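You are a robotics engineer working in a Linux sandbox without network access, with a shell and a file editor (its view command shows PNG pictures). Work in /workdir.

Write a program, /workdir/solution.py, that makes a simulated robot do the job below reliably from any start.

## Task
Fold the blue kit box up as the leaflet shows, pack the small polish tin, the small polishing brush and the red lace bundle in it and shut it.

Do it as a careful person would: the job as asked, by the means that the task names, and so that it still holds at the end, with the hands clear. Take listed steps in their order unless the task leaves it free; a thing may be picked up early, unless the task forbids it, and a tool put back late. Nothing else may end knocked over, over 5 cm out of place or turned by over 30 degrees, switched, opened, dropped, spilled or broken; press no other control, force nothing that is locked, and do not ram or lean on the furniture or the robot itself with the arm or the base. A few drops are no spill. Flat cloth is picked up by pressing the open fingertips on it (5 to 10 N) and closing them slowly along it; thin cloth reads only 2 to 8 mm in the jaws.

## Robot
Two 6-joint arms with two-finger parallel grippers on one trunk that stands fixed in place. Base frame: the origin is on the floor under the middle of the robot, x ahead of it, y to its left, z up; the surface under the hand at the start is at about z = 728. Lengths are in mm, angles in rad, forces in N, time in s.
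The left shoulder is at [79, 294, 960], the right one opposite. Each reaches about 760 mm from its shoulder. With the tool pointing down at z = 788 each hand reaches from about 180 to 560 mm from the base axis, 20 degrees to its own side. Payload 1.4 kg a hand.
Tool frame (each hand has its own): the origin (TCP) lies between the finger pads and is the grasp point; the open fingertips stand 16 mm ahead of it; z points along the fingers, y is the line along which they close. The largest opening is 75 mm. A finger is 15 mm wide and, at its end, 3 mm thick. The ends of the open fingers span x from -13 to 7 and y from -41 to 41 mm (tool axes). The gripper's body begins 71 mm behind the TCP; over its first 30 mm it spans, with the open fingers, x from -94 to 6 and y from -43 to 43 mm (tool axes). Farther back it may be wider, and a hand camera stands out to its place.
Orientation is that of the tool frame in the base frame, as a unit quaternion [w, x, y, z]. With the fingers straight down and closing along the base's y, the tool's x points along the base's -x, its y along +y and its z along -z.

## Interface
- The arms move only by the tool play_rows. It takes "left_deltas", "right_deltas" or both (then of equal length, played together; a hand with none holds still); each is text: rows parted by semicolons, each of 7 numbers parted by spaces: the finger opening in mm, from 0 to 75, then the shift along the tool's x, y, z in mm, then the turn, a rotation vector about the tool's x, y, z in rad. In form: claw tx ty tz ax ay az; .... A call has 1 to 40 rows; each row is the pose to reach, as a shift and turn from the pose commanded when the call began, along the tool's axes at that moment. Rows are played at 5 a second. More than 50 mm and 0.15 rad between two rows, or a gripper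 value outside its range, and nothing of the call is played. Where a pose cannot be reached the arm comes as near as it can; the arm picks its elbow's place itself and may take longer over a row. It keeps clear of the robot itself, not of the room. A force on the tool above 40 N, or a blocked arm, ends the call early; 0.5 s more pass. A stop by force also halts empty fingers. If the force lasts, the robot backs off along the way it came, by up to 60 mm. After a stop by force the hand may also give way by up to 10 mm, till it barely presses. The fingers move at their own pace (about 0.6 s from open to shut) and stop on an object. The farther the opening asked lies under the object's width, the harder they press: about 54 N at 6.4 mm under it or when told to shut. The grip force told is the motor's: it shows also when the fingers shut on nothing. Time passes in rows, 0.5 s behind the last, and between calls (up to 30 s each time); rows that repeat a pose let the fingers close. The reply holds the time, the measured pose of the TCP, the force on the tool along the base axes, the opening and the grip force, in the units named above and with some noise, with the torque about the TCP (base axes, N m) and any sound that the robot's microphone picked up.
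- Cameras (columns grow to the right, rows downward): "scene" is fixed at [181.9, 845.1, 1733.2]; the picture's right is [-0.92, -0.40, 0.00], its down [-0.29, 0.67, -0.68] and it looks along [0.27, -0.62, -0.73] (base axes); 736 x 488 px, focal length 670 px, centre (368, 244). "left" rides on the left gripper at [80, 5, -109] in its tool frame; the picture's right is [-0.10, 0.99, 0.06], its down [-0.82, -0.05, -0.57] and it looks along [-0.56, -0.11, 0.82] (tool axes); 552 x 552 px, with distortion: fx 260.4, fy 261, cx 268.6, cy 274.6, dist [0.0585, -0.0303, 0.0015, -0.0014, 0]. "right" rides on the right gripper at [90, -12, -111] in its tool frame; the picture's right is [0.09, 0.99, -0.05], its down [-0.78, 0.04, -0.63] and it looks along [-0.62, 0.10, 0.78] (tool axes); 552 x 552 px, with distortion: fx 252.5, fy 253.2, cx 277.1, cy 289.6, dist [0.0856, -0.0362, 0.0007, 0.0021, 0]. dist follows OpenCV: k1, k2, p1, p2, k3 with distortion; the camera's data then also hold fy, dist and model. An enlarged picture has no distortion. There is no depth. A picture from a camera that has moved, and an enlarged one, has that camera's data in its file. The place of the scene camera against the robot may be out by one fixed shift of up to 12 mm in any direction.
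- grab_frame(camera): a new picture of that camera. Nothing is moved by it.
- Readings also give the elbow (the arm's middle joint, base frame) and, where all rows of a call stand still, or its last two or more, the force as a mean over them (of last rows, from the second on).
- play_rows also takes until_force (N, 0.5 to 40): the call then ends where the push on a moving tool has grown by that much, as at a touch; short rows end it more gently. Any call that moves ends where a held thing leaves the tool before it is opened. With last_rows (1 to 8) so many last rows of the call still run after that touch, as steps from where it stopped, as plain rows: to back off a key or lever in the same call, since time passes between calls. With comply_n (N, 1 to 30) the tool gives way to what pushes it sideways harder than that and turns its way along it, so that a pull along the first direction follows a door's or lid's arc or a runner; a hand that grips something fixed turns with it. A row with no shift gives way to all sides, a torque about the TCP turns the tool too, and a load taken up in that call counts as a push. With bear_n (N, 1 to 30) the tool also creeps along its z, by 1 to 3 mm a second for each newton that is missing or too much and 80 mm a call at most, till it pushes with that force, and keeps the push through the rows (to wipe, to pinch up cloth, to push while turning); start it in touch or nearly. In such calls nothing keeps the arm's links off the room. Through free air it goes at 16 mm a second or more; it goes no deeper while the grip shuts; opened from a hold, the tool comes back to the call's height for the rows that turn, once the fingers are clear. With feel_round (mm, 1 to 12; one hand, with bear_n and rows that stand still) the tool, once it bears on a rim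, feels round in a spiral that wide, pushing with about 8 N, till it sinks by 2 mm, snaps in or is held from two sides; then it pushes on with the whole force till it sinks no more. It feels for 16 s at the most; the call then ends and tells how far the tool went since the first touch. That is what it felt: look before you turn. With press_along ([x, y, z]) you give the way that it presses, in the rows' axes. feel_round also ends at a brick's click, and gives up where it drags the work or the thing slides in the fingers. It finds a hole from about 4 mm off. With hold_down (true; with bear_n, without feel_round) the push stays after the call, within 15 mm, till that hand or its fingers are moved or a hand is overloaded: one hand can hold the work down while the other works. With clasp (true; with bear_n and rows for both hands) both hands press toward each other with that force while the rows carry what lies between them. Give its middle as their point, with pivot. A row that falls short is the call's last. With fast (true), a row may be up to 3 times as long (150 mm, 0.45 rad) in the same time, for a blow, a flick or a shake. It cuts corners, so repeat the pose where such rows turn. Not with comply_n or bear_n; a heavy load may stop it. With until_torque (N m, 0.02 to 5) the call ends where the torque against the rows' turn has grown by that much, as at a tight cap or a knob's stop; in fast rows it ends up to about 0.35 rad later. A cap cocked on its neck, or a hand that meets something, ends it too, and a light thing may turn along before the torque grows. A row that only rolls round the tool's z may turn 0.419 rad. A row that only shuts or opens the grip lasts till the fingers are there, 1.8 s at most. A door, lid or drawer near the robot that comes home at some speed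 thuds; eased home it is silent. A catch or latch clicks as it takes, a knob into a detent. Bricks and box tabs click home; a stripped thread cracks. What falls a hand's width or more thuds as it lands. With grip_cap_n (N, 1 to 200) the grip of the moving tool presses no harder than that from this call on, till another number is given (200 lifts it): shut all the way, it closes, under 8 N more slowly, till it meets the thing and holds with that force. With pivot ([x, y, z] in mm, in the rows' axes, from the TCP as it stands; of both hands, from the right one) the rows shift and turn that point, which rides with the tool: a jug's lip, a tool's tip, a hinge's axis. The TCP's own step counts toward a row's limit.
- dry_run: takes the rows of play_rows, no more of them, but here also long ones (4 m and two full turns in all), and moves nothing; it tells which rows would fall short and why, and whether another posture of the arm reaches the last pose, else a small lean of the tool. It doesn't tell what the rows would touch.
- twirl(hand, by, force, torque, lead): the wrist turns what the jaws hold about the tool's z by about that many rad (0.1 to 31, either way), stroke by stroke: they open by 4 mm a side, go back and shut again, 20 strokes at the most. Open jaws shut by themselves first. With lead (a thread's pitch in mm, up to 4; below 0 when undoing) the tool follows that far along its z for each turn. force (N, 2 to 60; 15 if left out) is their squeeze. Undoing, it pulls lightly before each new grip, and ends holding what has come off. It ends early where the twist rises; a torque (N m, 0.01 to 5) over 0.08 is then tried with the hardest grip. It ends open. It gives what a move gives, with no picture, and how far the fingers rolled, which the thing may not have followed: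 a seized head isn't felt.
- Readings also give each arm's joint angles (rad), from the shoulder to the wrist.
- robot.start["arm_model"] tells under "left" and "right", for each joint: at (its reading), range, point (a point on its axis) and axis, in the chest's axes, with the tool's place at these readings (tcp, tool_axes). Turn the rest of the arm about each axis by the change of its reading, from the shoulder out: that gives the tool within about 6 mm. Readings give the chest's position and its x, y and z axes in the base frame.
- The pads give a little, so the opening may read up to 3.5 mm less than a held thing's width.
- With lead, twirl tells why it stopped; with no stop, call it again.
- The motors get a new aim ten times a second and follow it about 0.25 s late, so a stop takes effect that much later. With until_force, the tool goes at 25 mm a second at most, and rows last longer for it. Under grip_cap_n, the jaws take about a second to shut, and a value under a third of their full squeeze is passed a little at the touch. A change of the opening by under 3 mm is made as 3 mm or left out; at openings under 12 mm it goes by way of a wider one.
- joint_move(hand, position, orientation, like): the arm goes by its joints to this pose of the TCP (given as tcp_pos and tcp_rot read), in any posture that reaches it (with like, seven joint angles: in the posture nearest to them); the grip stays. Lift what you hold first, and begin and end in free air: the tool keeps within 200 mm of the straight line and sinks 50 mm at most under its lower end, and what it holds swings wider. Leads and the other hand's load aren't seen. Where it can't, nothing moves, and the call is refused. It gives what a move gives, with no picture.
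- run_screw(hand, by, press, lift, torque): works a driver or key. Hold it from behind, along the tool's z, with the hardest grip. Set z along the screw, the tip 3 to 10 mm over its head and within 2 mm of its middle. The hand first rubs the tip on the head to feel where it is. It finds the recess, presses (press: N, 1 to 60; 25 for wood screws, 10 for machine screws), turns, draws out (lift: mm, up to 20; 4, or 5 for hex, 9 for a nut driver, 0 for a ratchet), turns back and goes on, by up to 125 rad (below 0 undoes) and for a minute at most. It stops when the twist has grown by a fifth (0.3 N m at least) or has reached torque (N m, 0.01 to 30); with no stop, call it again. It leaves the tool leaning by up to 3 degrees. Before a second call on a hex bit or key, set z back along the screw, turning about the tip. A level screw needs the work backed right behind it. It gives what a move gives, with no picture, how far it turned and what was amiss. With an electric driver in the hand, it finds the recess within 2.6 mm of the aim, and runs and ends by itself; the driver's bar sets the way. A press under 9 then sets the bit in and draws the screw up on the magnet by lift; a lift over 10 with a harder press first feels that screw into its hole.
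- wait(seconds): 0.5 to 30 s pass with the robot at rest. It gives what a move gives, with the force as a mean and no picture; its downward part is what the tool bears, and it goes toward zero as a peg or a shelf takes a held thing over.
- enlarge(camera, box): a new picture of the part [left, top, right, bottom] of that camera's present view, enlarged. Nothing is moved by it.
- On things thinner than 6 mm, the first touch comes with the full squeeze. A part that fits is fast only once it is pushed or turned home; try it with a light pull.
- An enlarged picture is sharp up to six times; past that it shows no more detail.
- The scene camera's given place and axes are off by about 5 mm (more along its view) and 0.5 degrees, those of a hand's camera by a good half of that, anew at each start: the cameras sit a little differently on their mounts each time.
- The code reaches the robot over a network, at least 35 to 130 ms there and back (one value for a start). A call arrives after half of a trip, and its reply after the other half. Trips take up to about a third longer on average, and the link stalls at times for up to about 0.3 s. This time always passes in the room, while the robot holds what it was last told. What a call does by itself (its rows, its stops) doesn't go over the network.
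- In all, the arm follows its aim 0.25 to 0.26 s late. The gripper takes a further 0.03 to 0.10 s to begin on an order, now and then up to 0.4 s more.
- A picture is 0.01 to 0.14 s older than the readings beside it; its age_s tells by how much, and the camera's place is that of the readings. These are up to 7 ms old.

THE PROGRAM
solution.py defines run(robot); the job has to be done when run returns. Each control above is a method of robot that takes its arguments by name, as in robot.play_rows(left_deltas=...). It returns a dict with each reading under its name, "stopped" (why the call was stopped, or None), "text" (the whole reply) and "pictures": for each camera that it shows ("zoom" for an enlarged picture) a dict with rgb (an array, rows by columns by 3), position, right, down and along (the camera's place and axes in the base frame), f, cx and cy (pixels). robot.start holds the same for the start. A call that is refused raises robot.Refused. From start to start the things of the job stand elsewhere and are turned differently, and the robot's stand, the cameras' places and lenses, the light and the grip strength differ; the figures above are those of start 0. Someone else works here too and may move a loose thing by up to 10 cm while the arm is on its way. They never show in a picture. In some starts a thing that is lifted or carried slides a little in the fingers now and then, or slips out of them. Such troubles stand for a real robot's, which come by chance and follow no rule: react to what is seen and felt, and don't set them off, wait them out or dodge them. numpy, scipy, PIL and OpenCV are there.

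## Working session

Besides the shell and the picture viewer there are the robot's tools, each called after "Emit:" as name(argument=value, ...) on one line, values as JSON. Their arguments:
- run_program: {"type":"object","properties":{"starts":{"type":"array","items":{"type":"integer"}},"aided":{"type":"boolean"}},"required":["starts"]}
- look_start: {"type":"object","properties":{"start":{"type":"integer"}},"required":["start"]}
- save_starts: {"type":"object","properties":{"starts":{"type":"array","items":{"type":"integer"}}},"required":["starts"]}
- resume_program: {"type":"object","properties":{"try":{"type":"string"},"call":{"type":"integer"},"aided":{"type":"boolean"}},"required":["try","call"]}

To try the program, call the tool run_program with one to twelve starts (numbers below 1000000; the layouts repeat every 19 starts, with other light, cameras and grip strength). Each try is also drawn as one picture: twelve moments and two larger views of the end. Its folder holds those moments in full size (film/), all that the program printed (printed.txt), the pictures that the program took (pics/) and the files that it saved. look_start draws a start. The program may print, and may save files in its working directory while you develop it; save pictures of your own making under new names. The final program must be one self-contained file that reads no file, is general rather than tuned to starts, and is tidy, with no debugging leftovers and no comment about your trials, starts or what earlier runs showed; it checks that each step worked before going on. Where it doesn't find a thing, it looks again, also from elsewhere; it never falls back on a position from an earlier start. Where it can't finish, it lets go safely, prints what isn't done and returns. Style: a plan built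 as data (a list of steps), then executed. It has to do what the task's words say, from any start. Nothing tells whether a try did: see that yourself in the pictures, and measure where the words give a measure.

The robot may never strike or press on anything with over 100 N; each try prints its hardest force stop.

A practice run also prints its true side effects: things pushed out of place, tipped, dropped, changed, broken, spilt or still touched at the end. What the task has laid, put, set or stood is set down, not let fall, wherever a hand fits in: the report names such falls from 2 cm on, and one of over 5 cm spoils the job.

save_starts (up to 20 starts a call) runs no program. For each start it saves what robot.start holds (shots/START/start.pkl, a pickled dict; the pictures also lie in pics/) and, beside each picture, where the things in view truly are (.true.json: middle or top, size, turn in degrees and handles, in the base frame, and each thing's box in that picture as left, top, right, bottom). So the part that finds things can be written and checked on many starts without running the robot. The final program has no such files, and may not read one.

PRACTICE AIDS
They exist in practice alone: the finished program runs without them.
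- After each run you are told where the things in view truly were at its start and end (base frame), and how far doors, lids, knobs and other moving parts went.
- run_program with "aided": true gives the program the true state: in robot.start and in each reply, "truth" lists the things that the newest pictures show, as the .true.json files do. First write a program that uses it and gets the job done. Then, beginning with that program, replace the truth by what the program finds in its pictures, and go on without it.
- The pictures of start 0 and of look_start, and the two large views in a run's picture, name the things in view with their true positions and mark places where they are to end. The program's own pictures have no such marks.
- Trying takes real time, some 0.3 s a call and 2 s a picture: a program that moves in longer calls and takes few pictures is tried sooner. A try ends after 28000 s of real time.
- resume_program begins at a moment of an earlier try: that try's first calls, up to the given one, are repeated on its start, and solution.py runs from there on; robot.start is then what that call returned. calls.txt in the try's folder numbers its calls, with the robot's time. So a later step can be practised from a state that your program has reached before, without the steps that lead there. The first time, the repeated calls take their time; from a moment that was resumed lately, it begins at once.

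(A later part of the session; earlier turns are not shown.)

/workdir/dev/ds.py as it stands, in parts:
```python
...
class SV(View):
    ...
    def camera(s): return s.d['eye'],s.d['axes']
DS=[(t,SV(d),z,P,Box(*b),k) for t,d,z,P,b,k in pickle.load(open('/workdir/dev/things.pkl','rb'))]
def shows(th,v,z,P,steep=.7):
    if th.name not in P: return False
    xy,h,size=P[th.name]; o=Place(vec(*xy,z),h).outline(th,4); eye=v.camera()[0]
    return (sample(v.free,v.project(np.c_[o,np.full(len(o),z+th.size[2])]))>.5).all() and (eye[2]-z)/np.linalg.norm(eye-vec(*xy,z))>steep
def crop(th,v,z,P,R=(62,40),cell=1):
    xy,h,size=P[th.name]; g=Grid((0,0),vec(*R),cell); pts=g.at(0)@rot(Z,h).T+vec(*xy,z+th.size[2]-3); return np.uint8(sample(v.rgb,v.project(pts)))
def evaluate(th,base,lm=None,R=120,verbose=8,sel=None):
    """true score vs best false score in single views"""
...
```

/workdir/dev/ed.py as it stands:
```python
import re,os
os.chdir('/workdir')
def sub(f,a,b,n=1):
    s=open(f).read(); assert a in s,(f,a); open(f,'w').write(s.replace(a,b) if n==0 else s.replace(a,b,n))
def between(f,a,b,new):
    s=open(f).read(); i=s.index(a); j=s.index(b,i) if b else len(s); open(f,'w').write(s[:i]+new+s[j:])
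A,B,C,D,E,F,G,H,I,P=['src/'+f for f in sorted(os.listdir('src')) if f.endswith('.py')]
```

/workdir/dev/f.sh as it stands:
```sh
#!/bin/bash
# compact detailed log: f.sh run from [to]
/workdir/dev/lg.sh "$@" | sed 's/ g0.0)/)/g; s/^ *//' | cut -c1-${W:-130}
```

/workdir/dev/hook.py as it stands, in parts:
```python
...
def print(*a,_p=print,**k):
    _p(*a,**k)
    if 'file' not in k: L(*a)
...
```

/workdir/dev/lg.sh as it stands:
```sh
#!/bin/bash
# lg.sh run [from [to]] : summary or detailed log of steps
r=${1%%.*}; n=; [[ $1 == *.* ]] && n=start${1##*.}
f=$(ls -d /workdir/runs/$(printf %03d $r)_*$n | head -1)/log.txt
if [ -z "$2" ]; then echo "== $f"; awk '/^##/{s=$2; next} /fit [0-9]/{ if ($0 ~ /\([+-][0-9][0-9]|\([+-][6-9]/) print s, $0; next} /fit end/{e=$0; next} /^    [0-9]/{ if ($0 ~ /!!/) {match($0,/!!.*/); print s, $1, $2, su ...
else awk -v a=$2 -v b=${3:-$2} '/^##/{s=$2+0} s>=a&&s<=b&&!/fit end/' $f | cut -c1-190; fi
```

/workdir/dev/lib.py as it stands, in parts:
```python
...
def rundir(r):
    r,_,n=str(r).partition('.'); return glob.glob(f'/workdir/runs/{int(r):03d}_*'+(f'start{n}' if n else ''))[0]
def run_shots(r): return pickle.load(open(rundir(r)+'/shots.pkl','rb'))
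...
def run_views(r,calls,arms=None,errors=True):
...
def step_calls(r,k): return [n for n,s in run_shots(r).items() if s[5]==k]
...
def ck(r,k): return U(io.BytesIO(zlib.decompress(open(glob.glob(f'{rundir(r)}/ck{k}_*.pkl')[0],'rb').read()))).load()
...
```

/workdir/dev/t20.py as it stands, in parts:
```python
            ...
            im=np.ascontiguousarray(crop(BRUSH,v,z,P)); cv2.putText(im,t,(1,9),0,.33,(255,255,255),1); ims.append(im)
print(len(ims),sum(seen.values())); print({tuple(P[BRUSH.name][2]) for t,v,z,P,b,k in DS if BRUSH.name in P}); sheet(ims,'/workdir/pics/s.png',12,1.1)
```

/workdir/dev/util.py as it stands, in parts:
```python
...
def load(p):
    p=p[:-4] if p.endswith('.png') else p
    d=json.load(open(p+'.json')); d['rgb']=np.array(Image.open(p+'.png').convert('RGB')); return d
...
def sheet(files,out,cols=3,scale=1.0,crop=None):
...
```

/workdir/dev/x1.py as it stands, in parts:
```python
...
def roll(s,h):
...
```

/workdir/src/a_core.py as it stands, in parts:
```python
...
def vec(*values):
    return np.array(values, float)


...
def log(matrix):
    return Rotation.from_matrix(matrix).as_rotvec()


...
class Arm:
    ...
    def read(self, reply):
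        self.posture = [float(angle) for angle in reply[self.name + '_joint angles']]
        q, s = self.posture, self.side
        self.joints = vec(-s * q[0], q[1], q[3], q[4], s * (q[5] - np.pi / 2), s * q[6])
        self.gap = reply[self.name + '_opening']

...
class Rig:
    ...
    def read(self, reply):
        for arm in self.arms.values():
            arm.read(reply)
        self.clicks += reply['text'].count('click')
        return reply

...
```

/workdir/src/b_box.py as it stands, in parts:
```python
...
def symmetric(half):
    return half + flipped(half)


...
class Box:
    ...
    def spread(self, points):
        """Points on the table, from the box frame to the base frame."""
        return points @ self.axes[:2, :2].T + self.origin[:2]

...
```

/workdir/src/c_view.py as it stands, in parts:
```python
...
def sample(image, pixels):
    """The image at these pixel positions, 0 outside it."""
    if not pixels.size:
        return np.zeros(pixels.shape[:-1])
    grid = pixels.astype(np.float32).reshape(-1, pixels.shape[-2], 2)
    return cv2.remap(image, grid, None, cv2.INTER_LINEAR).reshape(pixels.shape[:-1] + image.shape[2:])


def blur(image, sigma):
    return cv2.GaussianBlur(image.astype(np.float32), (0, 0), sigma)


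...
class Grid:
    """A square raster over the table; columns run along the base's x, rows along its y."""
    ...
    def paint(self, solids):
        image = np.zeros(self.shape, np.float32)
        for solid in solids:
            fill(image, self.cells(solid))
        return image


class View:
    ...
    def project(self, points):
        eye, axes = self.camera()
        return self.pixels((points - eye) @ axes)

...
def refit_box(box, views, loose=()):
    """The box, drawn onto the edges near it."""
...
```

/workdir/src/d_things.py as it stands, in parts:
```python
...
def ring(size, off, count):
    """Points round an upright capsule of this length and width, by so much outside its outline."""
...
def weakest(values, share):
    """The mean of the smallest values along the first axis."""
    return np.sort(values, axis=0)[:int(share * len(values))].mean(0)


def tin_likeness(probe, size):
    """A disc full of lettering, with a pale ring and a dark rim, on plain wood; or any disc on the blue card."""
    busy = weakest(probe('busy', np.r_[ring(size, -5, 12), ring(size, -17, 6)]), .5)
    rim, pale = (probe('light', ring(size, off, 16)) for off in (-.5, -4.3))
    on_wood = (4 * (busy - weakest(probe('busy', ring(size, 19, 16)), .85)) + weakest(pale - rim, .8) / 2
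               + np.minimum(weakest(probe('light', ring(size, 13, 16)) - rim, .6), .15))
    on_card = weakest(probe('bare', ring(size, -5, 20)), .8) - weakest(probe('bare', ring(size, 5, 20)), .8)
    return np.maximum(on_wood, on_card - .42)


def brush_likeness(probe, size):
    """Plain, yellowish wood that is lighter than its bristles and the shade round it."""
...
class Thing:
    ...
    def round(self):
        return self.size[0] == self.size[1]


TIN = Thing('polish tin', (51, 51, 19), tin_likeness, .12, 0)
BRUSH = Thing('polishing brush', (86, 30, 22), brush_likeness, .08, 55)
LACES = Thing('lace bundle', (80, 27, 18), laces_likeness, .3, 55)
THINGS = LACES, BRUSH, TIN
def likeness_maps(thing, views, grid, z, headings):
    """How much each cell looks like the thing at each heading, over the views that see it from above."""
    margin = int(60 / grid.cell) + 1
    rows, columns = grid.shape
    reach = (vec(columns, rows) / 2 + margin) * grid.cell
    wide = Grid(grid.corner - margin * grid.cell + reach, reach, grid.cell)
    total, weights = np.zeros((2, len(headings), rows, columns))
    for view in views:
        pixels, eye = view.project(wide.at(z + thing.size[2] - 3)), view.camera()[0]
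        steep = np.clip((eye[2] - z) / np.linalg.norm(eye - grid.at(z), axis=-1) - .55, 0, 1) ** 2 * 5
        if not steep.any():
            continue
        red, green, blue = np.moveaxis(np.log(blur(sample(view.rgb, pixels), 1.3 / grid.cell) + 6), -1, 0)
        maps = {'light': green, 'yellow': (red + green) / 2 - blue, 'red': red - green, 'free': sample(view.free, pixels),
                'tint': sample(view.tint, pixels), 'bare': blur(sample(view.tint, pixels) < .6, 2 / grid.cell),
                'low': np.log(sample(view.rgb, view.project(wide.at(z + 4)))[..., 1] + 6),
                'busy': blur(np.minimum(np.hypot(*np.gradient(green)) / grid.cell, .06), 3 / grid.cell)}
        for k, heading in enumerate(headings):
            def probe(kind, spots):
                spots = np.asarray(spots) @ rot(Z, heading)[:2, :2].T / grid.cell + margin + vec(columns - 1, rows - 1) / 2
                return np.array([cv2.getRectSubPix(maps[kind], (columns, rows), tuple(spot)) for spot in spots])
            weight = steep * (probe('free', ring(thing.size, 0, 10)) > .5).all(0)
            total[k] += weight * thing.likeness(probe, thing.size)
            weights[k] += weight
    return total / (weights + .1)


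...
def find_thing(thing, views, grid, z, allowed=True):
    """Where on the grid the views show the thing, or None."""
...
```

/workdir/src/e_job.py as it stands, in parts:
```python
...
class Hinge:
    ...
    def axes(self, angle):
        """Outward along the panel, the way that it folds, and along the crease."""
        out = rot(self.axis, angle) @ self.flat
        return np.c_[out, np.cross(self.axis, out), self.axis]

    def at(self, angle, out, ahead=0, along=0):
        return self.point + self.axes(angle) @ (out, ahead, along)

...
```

```bash
cd /workdir/dev; python3 - <<'EOF'
exec(open('/workdir/dev/ed.py').read())
between(D,"def brush_likeness","def laces_likeness",'''def brush_likeness(probe, size):
    """Wood of one hue that all round is lighter than what lies beside it, or differs from that in hue."""
    inner, outer = (np.array([probe('light', spots), 3 * probe('red', spots), 1.5 * probe('yellow', spots)])
                    for spots in (ring(size, -3, 24), ring(size, 5, 24)))
    lighter, hue_step = inner[0] - outer[0], inner[1:] - outer[1:]
    usual = hue_step.mean(1, keepdims=True)
    edge = np.clip(lighter, 0, .4) + np.minimum((hue_step * usual).sum(0) / (np.linalg.norm(usual, axis=0) + 1e-6), .4)
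    return (weakest(edge, .45) - .25 * inner[1:].std(1).sum(0)
            - np.maximum(weakest(probe('tint', ring(size, -5, 12)), .6), 0))


''')
EOF
cat > t23.py <<'EOF'
exec(open('/workdir/dev/ds.py').read())
for th in [t for t in THINGS if t.name.split()[-1] in sys.argv[1:]]:
    print(th.name); evaluate(th,th,verbose=4)
    if 'all' not in sys.argv: continue
    G={}
    for t,v,z,P,b,k in DS:
        if k==0: G.setdefault(t.split(':')[0],[]).append((v,z,P))
    for key,L in G.items():
        views=[l[0] for l in L][:12]; _,z,P=L[0]; grid=Grid((490,20),vec(310,570),3)
        if th.name not in P: continue
        t0=time.time(); top=likeness_maps(th,views,grid,z,np.arange(0,180,180 if th.round else 10)).max(0); s=''; rest=np.ones(grid.shape,bool)
        for o in THINGS:
            if o.name in P: d=np.linalg.norm(grid.xy-P[o.name][0],axis=-1); s+=' %s %.2f'%(o.name.split()[-1],top[d<35].max()); rest&=d>35
        c=np.unravel_index((top*rest).argmax(),top.shape); print('  ',key,s,'else %.2f'%top[c],grid.xy[c],'%.0fs'%(time.time()-t0))
EOF
python3 t23.py brush all
```

```text
polishing brush
108 wrong 0 true pct [0.14, 0.21, 0.29, 0.34] false(>45) pct [0.03, 0.05, 0.08, 0.12]
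   s98r       true 0.28 false 0.23 0.02 [-4.9  4.7] [-7.9 13.7]
   68.27:8    true 0.14 false 0.03 0.03 [1.1 1.7] [-19.9  61.7]
   s95r       true 0.24 false 0.10 0.04 [-1.9  1.7] [ 7.1 13.7]
   54.12:6    true 0.25 false 0.11 0.11 [-1.9  1.7] [-103.9  -85.3]
   51.97  bundle -0.04 brush 0.49 tin -0.01 else 0.08 [ 393. -472.] 5s
   51.100  bundle -0.05 brush 0.27 tin 0.00 else 0.13 [ 507. -352.] 5s
   51.106  bundle -0.10 brush 0.33 tin -0.04 else 0.06 [ 447. -439.] 5s
   51.113  bundle -0.01 brush 0.13 tin -0.03 else 0.06 [ 456. -466.] 5s
   51.117  bundle 0.02 brush 0.22 tin 0.03 else 0.07 [672. 458.] 5s
   51.129  bundle -0.06 brush 0.32 tin 0.00 else 0.06 [ 477. -484.] 5s
   51.130  bundle -0.07 brush 0.36 tin 0.00 else 0.05 [195. 218.] 5s
   54.9  bundle -0.09 brush 0.24 tin -0.04 else 0.06 [ 510. -358.] 7s
   54.12  bundle 0.05 brush 0.42 tin -0.03 else 0.12 [ 480. -355.] 7s
   62.16  bundle -0.09 brush 0.30 tin 0.00 else 0.21 [ 444. -343.] 8s
   62.18  bundle -0.01 brush 0.35 tin -0.04 else 0.07 [ 396. -415.] 8s
   62.3  bundle -0.02 brush 0.33 tin -0.03 else 0.13 [180. 320.] 8s
   62.5  bundle -0.06 brush 0.45 tin -0.04 else 0.15 [ 513. -352.] 7s
   63.0  bundle -0.05 brush 0.54 tin -0.02 else 0.12 [ 456. -442.] 7s
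   63.2  bundle -0.03 brush 0.34 tin -0.02 else 0.05 [ 717. -355.] 8s
   63.4  bundle -0.02 brush 0.33 tin -0.07 else 0.16 [ 372. -502.] 7s
   68.19  bundle -0.05 brush 0.53 tin -0.02 else 0.11 [ 456. -442.] 7s
   68.20  bundle -0.09 brush 0.49 tin -0.05 else 0.17 [ 246. -538.] 8s
   68.22  bundle -0.02 brush 0.25 tin -0.05 else 0.10 [744. 473.] 8s
   68.26  bundle -0.01 brush 0.34 tin -0.05 else 0.17 [ 513. -397.] 9s
   68.27  bundle -0.09 brush 0.36 tin -0.05 else 0.06 [ 459. -304.] 8s
   68.35  bundle -0.09 brush 0.36 tin 0.00 else 0.13 [ 441. -346.] 8s
```

```bash
cd /workdir/dev; cat > t24.py <<'EOF'
exec(open('/workdir/dev/ds.py').read())
ims=[]
for key,xy in eval(sys.argv[1]):
    row=[]
    for t,v,z,P,b,k in DS:
        if k==0 and t.split(':')[0]==key:
            c=vec(*(xy or P[BRUSH.name][0]),z); eye=v.camera()[0]; st=(eye[2]-z)/np.linalg.norm(eye-c)
            if st>.56 and sample(v.free,v.project(c[None]+18*Z))[0]>.5:
                im=np.ascontiguousarray(np.uint8(sample(v.rgb,v.project(Grid(c,90,1).at(z+19))))); m=likeness_maps(BRUSH,[v],Grid(c,3,3),z,np.arange(0,180,10))
                cv2.putText(im,'%s %.2f %.2f'%(t,st,m.max()),(1,11),0,.4,(255,255,255),1); row.append((st,im))
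    row=[r[1] for r in sorted(row,key=lambda r:-r[0])][:4]; ims+=row+[np.zeros((180,180,3),np.uint8)]*(4-len(row))
sheet(ims,'/workdir/pics/s.png',8)
EOF
python3 t24.py "('62.16',(444,-343)),('68.26',(513,-397)),('68.20',(246,-538)),('63.4',(372,-502)),('51.113',None),('62.3',(180,320)),('63.0',(456,-442)),('62.5',(513,-352))"
```

```text
(no output)
```

View /workdir/pics/s.png

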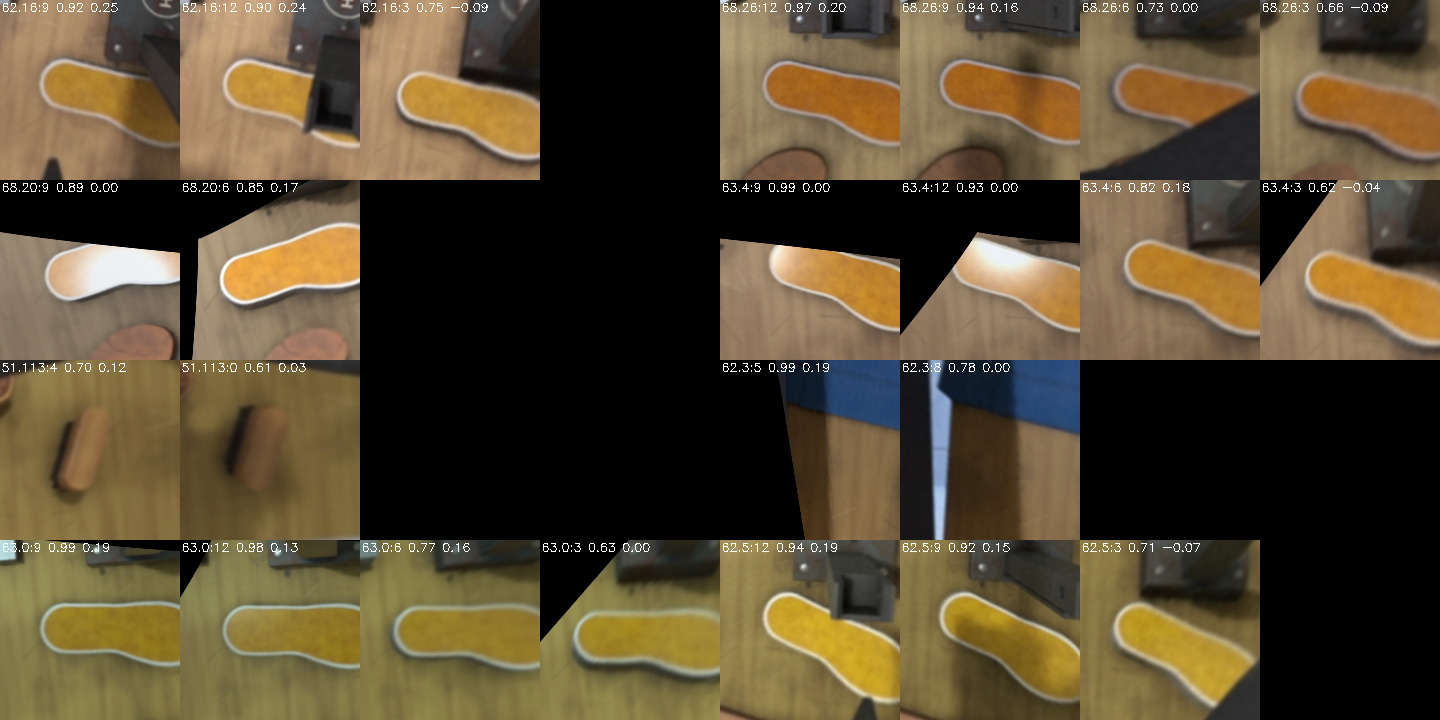

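```bash
cd /workdir/dev; cat > t25.py <<'EOF'
exec(open('/workdir/dev/ds.py').read())
G={}
for t,v,z,P,b,k in DS:
    if k==0: G.setdefault(t.split(':')[0],[]).append((v,z,P))
FALSE={'51.100':(507,-352),'54.12':(480,-355),'62.16':(444,-343),'62.3':(180,320),'62.5':(513,-352),'63.0':(456,-442),'63.4':(372,-502),'68.19':(456,-442),'68.20':(246,-538),'68.22':(744,473),'68.26':(513,-397),'68.35':(441,-346)}
def best(th,views,xy,z,R):
    grid=Grid(xy,R,3); H=np.arange(0,180,10)
    for _ in range(2):
        m=likeness_maps(th,views,grid,z,H); k,*c=np.unravel_index(m.argmax(),m.shape); grid,H=Grid(grid.xy[tuple(c)],6,1),H[k]+np.arange(-8,9,2)
    return m.max()
def surveys(th):
    T=sorted((round(best(th,[l[0] for l in L][:12],L[0][2][BRUSH.name][0],L[0][1],9),2),key) for key,L in G.items())
    F=sorted((round(best(th,[l[0] for l in G[key]][:12],xy,G[key][0][1],18),2),key) for key,xy in FALSE.items())[::-1]
    print('    survey true',[float(t[0]) for t in T[:5]],'false',[float(f[0]) for f in F[:5]])
def make(share=.45,cap=.8,pen=.25,smooth=0,s2=None):
    def f(probe,size):
        inner, outer = (np.array([probe('light', spots), 3 * probe('red', spots), 1.5 * probe('yellow', spots)]) for spots in (ring(size, -3, 24), ring(size, 5, 24)))
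        lighter, hue_step = inner[0] - outer[0], inner[1:] - outer[1:]
        usual = hue_step.mean(1, keepdims=True)
        edge = np.minimum(np.clip(lighter, 0, .4) + np.minimum((hue_step * usual).sum(0) / (np.linalg.norm(usual, axis=0) + 1e-6), .4),cap)
        if smooth: edge=sum(np.roll(edge,k,0) for k in range(smooth))/smooth
        return (weakest(edge, share) - pen * inner[1:].std(1).sum(0) - np.maximum(weakest(probe('tint', ring(size, -5, 12)), .6), 0))
    return replace(BRUSH,likeness=f)
for kw in eval(sys.argv[1]): print(kw,end=' '); evaluate(make(**kw),BRUSH,verbose=0); surveys(make(**kw))
EOF
time python3 t25.py "dict(),dict(share=.25),dict(share=.25,pen=.15),dict(share=.15,smooth=3,pen=.15),dict(share=.05,smooth=4,pen=.15),dict(share=.05,smooth=5,pen=.15)"
```

```text
{} 108 wrong 0 true pct [0.14, 0.21, 0.29, 0.34] false(>45) pct [0.03, 0.05, 0.08, 0.12]
    survey true [0.14, 0.23, 0.27, 0.29, 0.3] false [0.24, 0.19, 0.18, 0.17, 0.17]
{'share': 0.25} 108 wrong 0 true pct [0.1, 0.19, 0.27, 0.32] false(>45) pct [0.02, 0.03, 0.05, 0.09]
    survey true [0.14, 0.21, 0.24, 0.25, 0.28] false [0.22, 0.14, 0.11, 0.09, 0.08]
{'share': 0.25, 'pen': 0.15} 108 wrong 0 true pct [0.15, 0.2, 0.28, 0.33] false(>45) pct [0.02, 0.04, 0.05, 0.1]
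    survey true [0.14, 0.23, 0.25, 0.27, 0.29] false [0.25, 0.19, 0.15, 0.12, 0.1]
{'share': 0.15, 'smooth': 3, 'pen': 0.15} 108 wrong 0 true pct [0.11, 0.2, 0.29, 0.33] false(>45) pct [0.03, 0.05, 0.07, 0.11]
    survey true [0.14, 0.24, 0.24, 0.28, 0.3] false [0.24, 0.2, 0.09, 0.08, 0.05]
{'share': 0.05, 'smooth': 4, 'pen': 0.15} 108 wrong 0 true pct [0.12, 0.2, 0.29, 0.33] false(>45) pct [0.04, 0.05, 0.08, 0.11]
    survey true [0.14, 0.23, 0.24, 0.27, 0.31] false [0.24, 0.2, 0.09, 0.06, 0.05]
{'share': 0.05, 'smooth': 5, 'pen': 0.15} 108 wrong 0 true pct [0.13, 0.21, 0.3, 0.34] false(>45) pct [0.04, 0.06, 0.09, 0.11]
    survey true [0.14, 0.24, 0.25, 0.28, 0.32] false [0.24, 0.21, 0.13, 0.1, 0.09]
real	1m42.254s
user	1m25.845s
sys	0m16.551s
```

```bash
cd /workdir/dev; python3 - <<'EOF'
exec(open('/workdir/dev/ed.py').read())
sub(D,"ring(thing.size, 0, 10)) > .5","ring(thing.size, 3, 12)) > .5")
EOF
python3 t25.py "dict(share=.2,pen=.15),dict(share=.2,pen=.1)"; python3 t23.py tin bundle
```

```text
{'share': 0.2, 'pen': 0.15} 108 wrong 0 true pct [0.11, 0.19, 0.28, 0.32] false(>45) pct [0.02, 0.03, 0.04, 0.09]
    survey true [0.14, 0.2, 0.23, 0.27, 0.28] false [0.23, 0.17, 0.09, 0.04, 0.04]
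{'share': 0.2, 'pen': 0.1} 108 wrong 0 true pct [0.13, 0.19, 0.29, 0.33] false(>45) pct [0.02, 0.03, 0.04, 0.09]
    survey true [0.14, 0.21, 0.24, 0.28, 0.29] false [0.24, 0.21, 0.1, 0.06, 0.05]
lace bundle
109 wrong 0 true pct [0.34, 0.44, 0.48, 0.55] false(>45) pct [0.03, 0.06, 0.1, 0.2]
   51.97:4    true 0.34 false 0.14 0.01 [-1.9 -1.3] [-13.9   7.7]
   s96r       true 0.39 false 0.15 0.00 [-4.9  4.7] [-13.9   7.7]
   s1r        true 0.44 false 0.19 0.00 [-4.9  4.7] [-13.9   7.7]
   62.18:12   true 0.50 false 0.23 0.01 [ 1.1 -4.3] [  7.1 -13.3]
polish tin
91 wrong 6 true pct [-0.17, 0.15, 0.24, 0.29] false(>45) pct [0.04, 0.08, 0.12, 0.14]
   68.20:11   true -0.17 false 0.12 0.12 [ 1.1 -1.3] [49.1 94.7]
   68.27:11   true -0.12 false 0.09 0.08 [ 1.1 -1.3] [19.1 22.7]
   68.19:424  true 0.16 false 0.27 0.03 [ 7.1 -7.3] [ 13.1 -13.3]
   63.4:11    true -0.04 false 0.05 0.05 [-1.9 -4.3] [115.1  43.7]
```

```bash
cd /workdir/dev; python3 - <<'EOF'
exec(open('/workdir/dev/ed.py').read())
sub(D,"(weakest(edge, .45) - .25 * inner[1:].std(1).sum(0)\n            - np.maximum(weakest(probe('tint', ring(size, -5, 12)), .6), 0))","weakest(edge, .2) - .15 * inner[1:].std(1).sum(0) - np.maximum(weakest(probe('tint', ring(size, -5, 12)), .6), 0)")
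sub(D,"brush_likeness, .08, 55","brush_likeness, .12, 55")
EOF
cat > t20.py <<'EOF'
exec(open('/workdir/dev/ds.py').read())
ims=[];th=eval(sys.argv[1])
for t,v,z,P,b,k in DS:
    if shows(th,v,z,P,.75):
        m=likeness_maps(th,[v],Grid(P[th.name][0],15,1),z,[P[th.name][1]]).max()
        im=np.ascontiguousarray(crop(th,v,z,P,(48,48))); cv2.putText(im,t,(1,9),0,.33,(255,255,255),1); cv2.putText(im,'%.2f'%m,(1,92),0,.33,(0,255,0),1); ims.append((m,im))
print(len(ims)); sheet([i for m,i in sorted(ims,key=lambda r:r[0])][:60],'/workdir/pics/s.png',12,1.3)
EOF
python3 t20.py TIN
```

```text
92
```

View /workdir/pics/s.png

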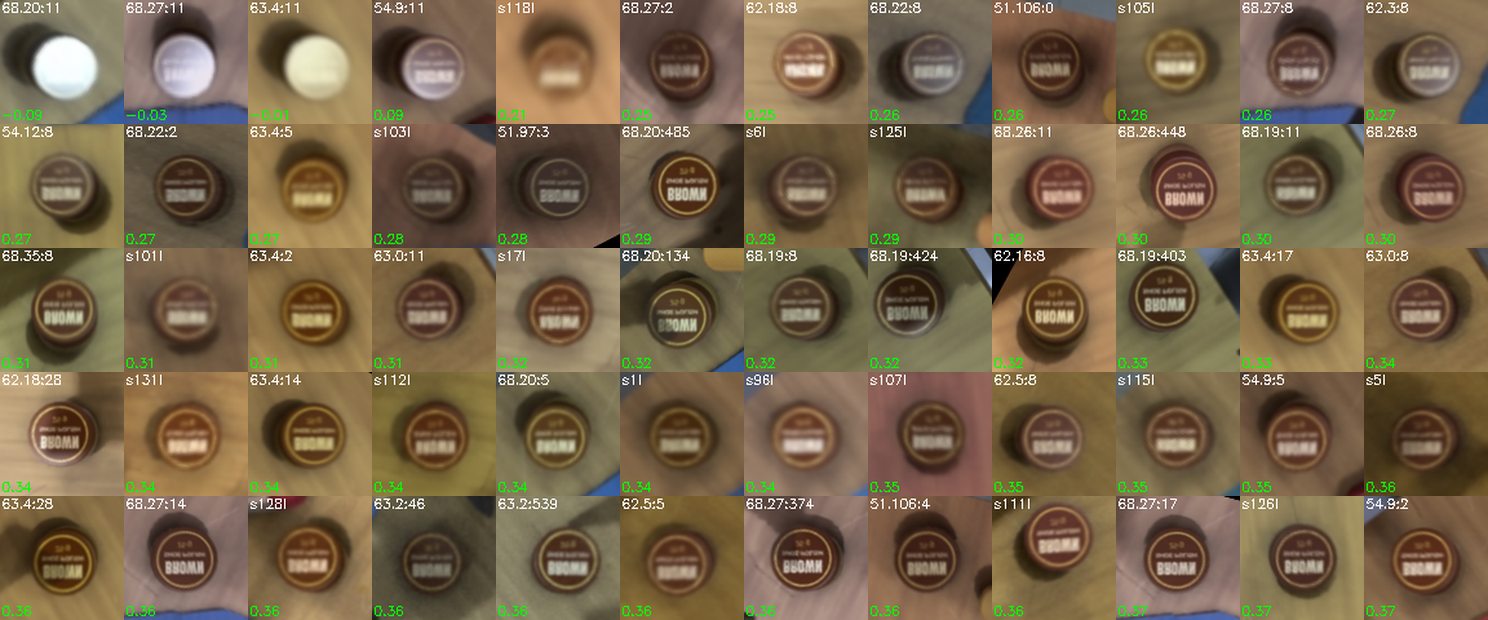

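```bash
cd /workdir/dev; python3 - <<'EOF'
exec(open('/workdir/dev/ed.py').read())
between(D,"def tin_likeness","def laces_likeness",'''def standing_out(probe, size):
    """A patch of one hue that all round is lighter than what lies beside it, or differs from that in hue."""
    inner, outer = (np.array([probe('light', spots), 3 * probe('red', spots), 1.5 * probe('yellow', spots)])
                    for spots in (ring(size, -3, 24), ring(size, 5, 24)))
    lighter, hue_step = inner[0] - outer[0], inner[1:] - outer[1:]
    usual = hue_step.mean(1, keepdims=True)
    edge = np.clip(lighter, 0, .4) + np.minimum((hue_step * usual).sum(0) / (np.linalg.norm(usual, axis=0) + 1e-6), .4)
    return weakest(edge, .2) - .15 * inner[1:].std(1).sum(0)


def tin_likeness(probe, size):
    """A disc full of lettering, with a pale ring and a dark rim, on plain wood; or one that glares or lies on the card."""
    busy = weakest(probe('busy', np.r_[ring(size, -5, 12), ring(size, -17, 6)]), .5)
    rim, pale = (probe('light', ring(size, off, 16)) for off in (-.5, -4.3))
    lettered = (4 * (busy - weakest(probe('busy', ring(size, 19, 16)), .85)) + weakest(pale - rim, .8) / 2
                + np.minimum(weakest(probe('light', ring(size, 13, 16)) - rim, .6), .15))
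    return np.maximum(lettered, standing_out(probe, size))


def brush_likeness(probe, size):
    """A long piece of wood."""
    return standing_out(probe, size) - np.maximum(weakest(probe('tint', ring(size, -5, 12)), .6), 0)


''')
sub(D,"""'tint': sample(view.tint, pixels), 'bare': blur(sample(view.tint, pixels) < .6, 2 / grid.cell),
                'low': np.log(sample(view.rgb, view.project(wide.at(z + 4)))[..., 1] + 6),
""","""'tint': sample(view.tint, pixels), 'free': sample(view.free, pixels),
""")
sub(D,"""'red': red - green, 'free': sample(view.free, pixels),""","""'red': red - green,""")
EOF
cat > t17.py <<'EOF'
"""own likeness of things inside the box"""
exec(open('/workdir/dev/lib.py').read())
for r in sys.argv[1:]:
    S=run_shots(r); looks=pickle.load(open(rundir(r)+'/looks.pkl','rb')); K=max(s[5] for s in S.values())
    for k in range(K-4,K):
        calls=step_calls(r,k)[-4:]; arms,views=run_views(r,calls); box=ck(r,k+1).box; box=refit_box(box,views)
        grid=Grid(box.origin,90,3); allowed=grid.paint([box.spread(symmetric([(80,-45),(80,50)]))]); s=''
        for t in (TIN,BRUSH,LACES):
            H=np.arange(0,180,180 if t.round else 10); m=likeness_maps(t,views,grid,box.origin[2]+3,H)*allowed; i,*c=np.unravel_index(m.argmax(),m.shape)
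            s+=' %.2f(%d,%d)'%(m.max(),*((grid.xy[tuple(c)]-box.origin[:2])@box.axes[:2,:2]))
        print(r,k,s)
EOF
python3 t17.py 62.5 63.2 68.19 68.20 68.22 68.26 68.35 & python3 t23.py tin all > /tmp/o.txt; wait; cat /tmp/o.txt
```

```text
62.5 20  0.03(77,-45) -0.00(88,-91) -0.00(88,-91)
62.5 21  0.33(2,0) -0.00(88,-91) 0.04(8,-45)
62.5 22  0.41(2,0) 0.61(-50,3) 0.16(-18,-17)
62.5 23  0.43(2,0) 0.61(-47,3) 0.48(57,2)
63.2 20  0.10(75,-44) -0.00(90,-89) -0.00(90,-89)
63.2 21  0.48(-2,0) -0.00(90,-89) 0.04(-2,-45)
63.2 22  0.55(-2,0) 0.61(51,-2) 0.13(17,21)
63.2 23  0.56(-2,0) 0.61(51,-2) 0.42(-63,2)
68.19 20  0.08(77,-42) -0.00(88,-90) -0.00(88,-90)
68.19 21  0.35(-2,3) -0.00(89,-90) 0.01(-26,36)
68.19 22  0.47(-2,3) 0.67(54,2) 0.19(27,26)
68.19 23  0.46(-2,3) 0.66(54,2) 0.60(-56,3)
68.20 20  0.09(78,-40) -0.00(91,-88) -0.00(91,-88)
68.20 21  0.45(0,5) -0.00(91,-88) 0.02(42,-2)
68.20 22  0.51(0,5) 0.60(-57,4) 0.19(-30,29)
68.20 23  0.45(0,5) 0.61(-57,4) 0.56(50,0)
68.22 20  0.08(74,-46) -0.00(88,-91) -0.00(88,-91)
68.22 21  0.49(3,2) -0.00(88,-91) 0.04(44,-6)
68.22 22  0.44(3,2) 0.65(53,0) 0.19(23,-15)
68.22 23  0.48(3,2) 0.65(53,0) 0.48(-53,0)
68.26 20  0.09(77,-45) -0.00(89,-90) -0.00(89,-90)
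68.26 21  0.40(0,2) -0.00(90,-89) 0.06(45,-5)
68.26 22  0.36(2,3) 0.60(53,0) 0.27(21,-17)
68.26 23  0.30(2,3) 0.58(53,0) 0.53(-50,0)
68.35 20  0.10(77,-45) -0.00(89,-90) -0.00(89,-90)
68.35 21  0.31(-2,6) -0.00(89,-90) 0.04(35,-3)
68.35 22  0.38(-5,6) 0.61(-56,3) 0.15(-24,-14)
68.35 23  0.35(-5,6) 0.62(-56,3) 0.58(53,0)
polish tin
91 wrong 3 true pct [0.06, 0.2, 0.26, 0.31] false(>45) pct [0.04, 0.08, 0.12, 0.14]
   68.19:403  true 0.19 false 0.33 0.07 [ 7.1 -4.3] [16.1 -4.3]
   68.19:424  true 0.16 false 0.27 0.03 [ 7.1 -7.3] [ 13.1 -13.3]
   54.9:11    true 0.06 false 0.12 0.12 [ 4.1 -1.3] [40.1 97.7]
   51.106:0   true 0.22 false 0.17 0.07 [ 1.1 -1.3] [ -4.9 -16.3]
   51.97  bundle 0.20 brush -0.02 tin 0.21 else 0.07 [357. -85.] 1s
   51.100  bundle 0.13 brush 0.06 tin 0.31 else 0.07 [ 516. -409.] 1s
   51.106  bundle 0.15 brush -0.00 tin 0.23 else 0.05 [ 534. -487.] 1s
   51.113  bundle 0.16 brush 0.04 tin 0.30 else 0.13 [255. 296.] 1s
   51.117  bundle 0.09 brush 0.05 tin 0.10 else 0.09 [ 498. -511.] 1s
   51.129  bundle 0.18 brush 0.05 tin 0.11 else 0.09 [585. 326.] 1s
   51.130  bundle 0.10 brush 0.03 tin 0.00 else 0.08 [303. -19.] 1s
   54.9  bundle 0.12 brush -0.02 tin 0.30 else 0.08 [786. 383.] 1s
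   54.12  bundle 0.21 brush -0.02 tin 0.31 else 0.16 [ 777. -424.] 1s
   62.16  bundle 0.14 brush 0.02 tin 0.26 else 0.14 [ 765. -385.] 1s
   62.18  bundle 0.17 brush 0.06 tin 0.32 else 0.08 [681. 437.] 1s
   62.3  bundle 0.18 brush -0.02 tin 0.31 else 0.18 [ 705. -448.] 1s
   62.5  bundle 0.11 brush 0.02 tin 0.30 else 0.14 [ 798. -433.] 1s
   63.0  bundle 0.16 brush -0.02 tin 0.30 else 0.12 [687. 422.] 1s
   63.2  bundle 0.14 brush 0.03 tin 0.20 else 0.08 [381. 581.] 1s
   63.4  bundle 0.08 brush 0.02 tin 0.34 else 0.11 [687. 389.] 1s
   68.19  bundle 0.16 brush -0.03 tin 0.28 else 0.13 [684. 422.] 1s
   68.20  bundle 0.21 brush 0.04 tin 0.32 else 0.13 [ 756. -415.] 1s
   68.22  bundle 0.17 brush -0.02 tin 0.29 else 0.17 [ 705. -445.] 1s
   68.26  bundle 0.11 brush 0.03 tin 0.33 else 0.08 [213. 245.] 1s
   68.27  bundle 0.19 brush 0.01 tin 0.29 else 0.10 [693. 425.] 1s
   68.35  bundle 0.13 brush 0.02 tin 0.31 else 0.14 [ 765. -388.] 1s
```

```bash
cd /workdir/dev; W=150 ./f.sh 68.26 21 | grep -v look_from | head -70; ls ../runs/068_start26/film | head -20
```

```text
## 21 pack the polish tin t=878 cpu 123
367 travel  l(140,99,149 lag 0,1,1) r(139,99,149 lag 1,1,1)
370 travel  l(135,-16,116 lag 0,1,-1) r(136,-15,114 lag -1,0,1)
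fit 372 [388.   8. 729.] -90.0 err [-1.6  2.9  0.9] 0.3 fw=89 wt=90(-11) iw=89(+8) bw=41 l=1 f=65 rs=90 rfe=90 rbe=90 rw=99(+16) ls=90 lfe=90 lbe=89 l
373 travel  l(348,247,64 lag 1,4,5 g74.8) r(342,-87,202 lag -2,-1,-2)
find polish tin 1 (array([635., 358.]), 0) ([638.0, 356.0, 739.0], -72.0) [-3.  2.]
375 take_hold  l(350,251,5 lag 0,1,-2 g74.8)
376 feel_tabl  l(350,250,1 lag 0,3,-7 F 0,0,-2 g74.5)
377 take_hold  l(350,251,3 lag -1,2,-2 g49.7)
378 travel  l(175,-11,33 lag 3,3,2 g49.7)
379 travel  l(1,6,71 lag 3,0,1 g49.7)
380 set_down  l(1,5,54 lag 2,1,1 g49.7)
381 set_down  l(3,4,37 lag 0,2,2 g49.7)
382 set_down  l(2,4,22 lag 1,2,1 g49.7)
383 set_down  l(1,4,20 lag 2,2,-14 g49.7)
385 travel  l(352,252,70 lag -2,0,-1 g49.7)
386 set_down  l(352,250,49 lag -2,3,3 g49.7)
387 set_down  l(352,249,34 lag -3,3,2 g49.7)
388 set_down  l(352,250,20 lag -3,2,0 g49.7)
389 set_down  l(351,249,2 lag -2,3,1 g49.7)
390 set_down  l(351,250,3 lag -2,3,0 g59.6)
391 set_down  l(352,253,63 lag -2,-1,0 g59.6)
pack the polish tin: something is in the way of the polish tin
392 let_go  l(352,252,62 lag -1,1,1 g59.6) r(342,-87,202 lag 0,1,0)
393 let_go  l(352,252,62 lag -1,1,1 g73.6) r(342,-87,202 lag 0,1,0)
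394 let_go  l(340,248,94 lag 0,0,1 g73.6) r(343,-88,238 lag -1,1,-1)
395 let_go  l(340,248,94 lag 0,0,1 g73.6) r(343,-88,238 lag -1,1,-1)
398 travel  l(139,99,151 lag 1,1,-1) r(139,100,148 lag 1,0,2) bw=36
401 travel  l(135,-14,115 lag 0,-1,0) r(136,-14,115 lag -1,-1,0)
fit 403 [389.   8. 729.] -90.6 err [-1.7  3.   0.8] 0.4 fw=89 wt=90(-48) iw=89(+4) bw=36 f=64 rs=90 rfe=90 rbe=90 rw=99(+15) ls=90 lfe=90 lbe=89 lw=90
404 travel  l(140,101,151 lag 0,-1,-1) r(141,99,151 lag -1,1,-1)
407 travel  l(136,-14,114 lag -1,-1,1) r(136,-16,114 lag -1,1,1)
fit 409 [389.   8. 729.] -90.6 err [-1.7  3.   0.8] 0.4 fw=89 wt=90(-48) iw=89(+4) bw=36 f=64 rs=90 rfe=90 rbe=90 rw=99(+15) ls=90 lfe=90 lbe=89 lw=90
410 travel  l(352,247,63 lag 0,2,5 g75.0) r(343,-87,201 lag -2,1,-1)
find polish tin 1 (array([632., 363.]), -4) ([635.0, 359.0, 739.0], -72.0) [-3.  4.]
412 take_hold  l(356,245,6 lag 0,0,-3 g75.0)
413 feel_tabl  l(356,245,2 lag 0,0,-9 F 0,0,-1 g75.0)
414 take_hold  l(357,244,3 lag 0,2,0 g49.7)
415 travel  l(178,-13,34 lag 0,5,1 g49.7)
416 travel  l(2,4,73 lag 1,2,-1 g49.7)
417 set_down  l(2,4,55 lag 1,2,1 g49.7)
418 set_down  l(2,4,38 lag 1,2,1 g49.7)
419 set_down  l(3,4,22 lag 1,2,0 g49.7)
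420 set_down  l(1,4,20 lag 2,2,-14 g49.7)
422 travel  l(361,245,72 lag -4,0,-3 g49.7)
423 set_down  l(360,244,53 lag -4,2,0 g49.7)
424 set_down  l(360,244,37 lag -4,1,-1 g49.7)
425 set_down  l(359,244,21 lag -3,2,-2 g49.7)
426 set_down  l(359,244,4 lag -3,2,0 g49.7)
427 set_down  l(360,244,2 lag -3,2,1 g59.6)
428 set_down  l(359,246,64 lag -3,0,-1 g59.6)
pack the polish tin: something is in the way of the polish tin
429 let_go  l(361,244,61 lag -1,1,3 g59.6) r(343,-87,203 lag 0,0,-1)
430 let_go  l(361,245,61 lag -1,1,2 g73.6) r(343,-87,203 lag 0,0,-1)
431 let_go  l(349,241,97 lag -1,0,-1 g73.6) r(344,-88,238 lag -1,1,-1)
432 let_go  l(349,241,97 lag -1,0,-1 g73.6) r(344,-88,238 lag -1,1,-1)
435 travel  l(139,99,151 lag 1,1,-1) r(141,99,149 lag -1,1,1)
438 travel  l(135,-16,115 lag 0,1,0) r(135,-15,115 lag 0,0,0)
fit 440 [389.   8. 729.] -90.6 err [-1.9  2.7  0.8] 0.4 fw=89 wt=90(+6) iw=89(+4) bw=36 f=64 rs=90 rfe=90 rbe=90 rw=99(+14) ls=90 lfe=90 lbe=89 lw=90
441 travel  l(141,100,151 lag -1,0,-1) r(140,100,151 lag 0,0,-1)
444 travel  l(136,-15,115 lag -1,0,0) r(136,-14,115 lag -1,-1,0)
fit 446 [389.   8. 729.] -90.6 err [-1.6  2.7  0.7] 0.4 fw=89 wt=90(+5) iw=89(+4) bw=36 f=64 rs=90 rfe=90 rbe=90 rw=99(+12) ls=90 lfe=90 lbe=89 lw=90
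447 travel  l(356,244,77 lag -3,0,-11 g74.5) r(341,-87,203 lag 0,0,-3)
find polish tin 1 (array([631., 368.]), 4) ([633.0, 366.0, 739.0], -72.0) [-2.  2.]
449 take_hold  l(357,244,4 lag 1,-1,-3 g74.5)
450 feel_tabl  l(358,243,1 lag 0,0,-9 F 0,0,-1 g74.5)
451 take_hold  l(358,243,3 lag 1,-1,-1 g49.7)
452 travel  l(174,-11,34 lag 1,1,-1 g49.7)
453 travel  l(0,4,71 lag 0,0,0 g49.7)
454 set_down  l(2,3,54 lag -2,1,1 g49.7)
00_0s.png
01_54s.png
02_96s.png
03_142s.png
04_201s.png
05_292s.png
06_369s.png
07_528s.png
08_745s.png
09_940s.png
10_1105s.png
11_1282s.png
```

```bash
cd /workdir/dev; cat > t26.py <<'EOF'
exec(open('/workdir/dev/ds.py').read())
def side(probe,size):
    wood=brush_likeness(probe,(size[0]+2,14))
    xs=range(-30,31,12); l=[probe('light',[(x,y) for x in xs]) for y in (-11,0,11)]
    dark=np.maximum(weakest(l[1]-l[0],.5),weakest(l[1]-l[2],.5))
    return np.minimum(wood,dark-.3)
th=replace(BRUSH,likeness=side)
for t,v,z,P,b,k in DS:
    if t.startswith('68.27') and k>21 and int(t.split(':')[1])>420:
        grid=Grid(P[BRUSH.name][0],120,3); H=np.arange(0,180,10); s=''
        for _ in range(2):
            m=likeness_maps(th,[v],grid,z,H); i,*c=np.unravel_index(m.argmax(),m.shape); s+=' %.2f %s'%(m.max(),grid.xy[tuple(c)]-P[BRUSH.name][0]); grid,H=Grid(grid.xy[tuple(c)],6,1),H[i]+np.arange(-8,9,2)
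        print(t,s,find_thing(BRUSH,[v],Grid(P[BRUSH.name][0],120,3),z))
evaluate(th,BRUSH,verbose=3)
EOF
python3 t26.py
```

```text
68.27:428  0.35 [0. 0.] 0.37 [0. 1.] None
68.27:451  0.00 [-120. -120.] 0.00 [-126. -126.] None
68.27:474  0.00 [-120. -120.] 0.00 [-126. -126.] None
68.27:497  0.00 [-120. -120.] 0.00 [-126. -126.] None
68.27:520  0.00 [-120. -120.] 0.00 [-126. -126.] None
108 wrong 23 true pct [-0.06, -0.02, 0.0, 0.02] false(>45) pct [0.0, 0.0, 0.01, 0.03]
   68.26:18   true -0.06 false 0.01 0.01 [-4.9 -1.3] [-25.9  58.7]
   68.27:11   true -0.04 false 0.01 0.00 [7.1 4.7] [13.1 10.7]
   62.5:8     true 0.01 false 0.05 0.00 [4.1 1.7] [10.1 31.7]
```

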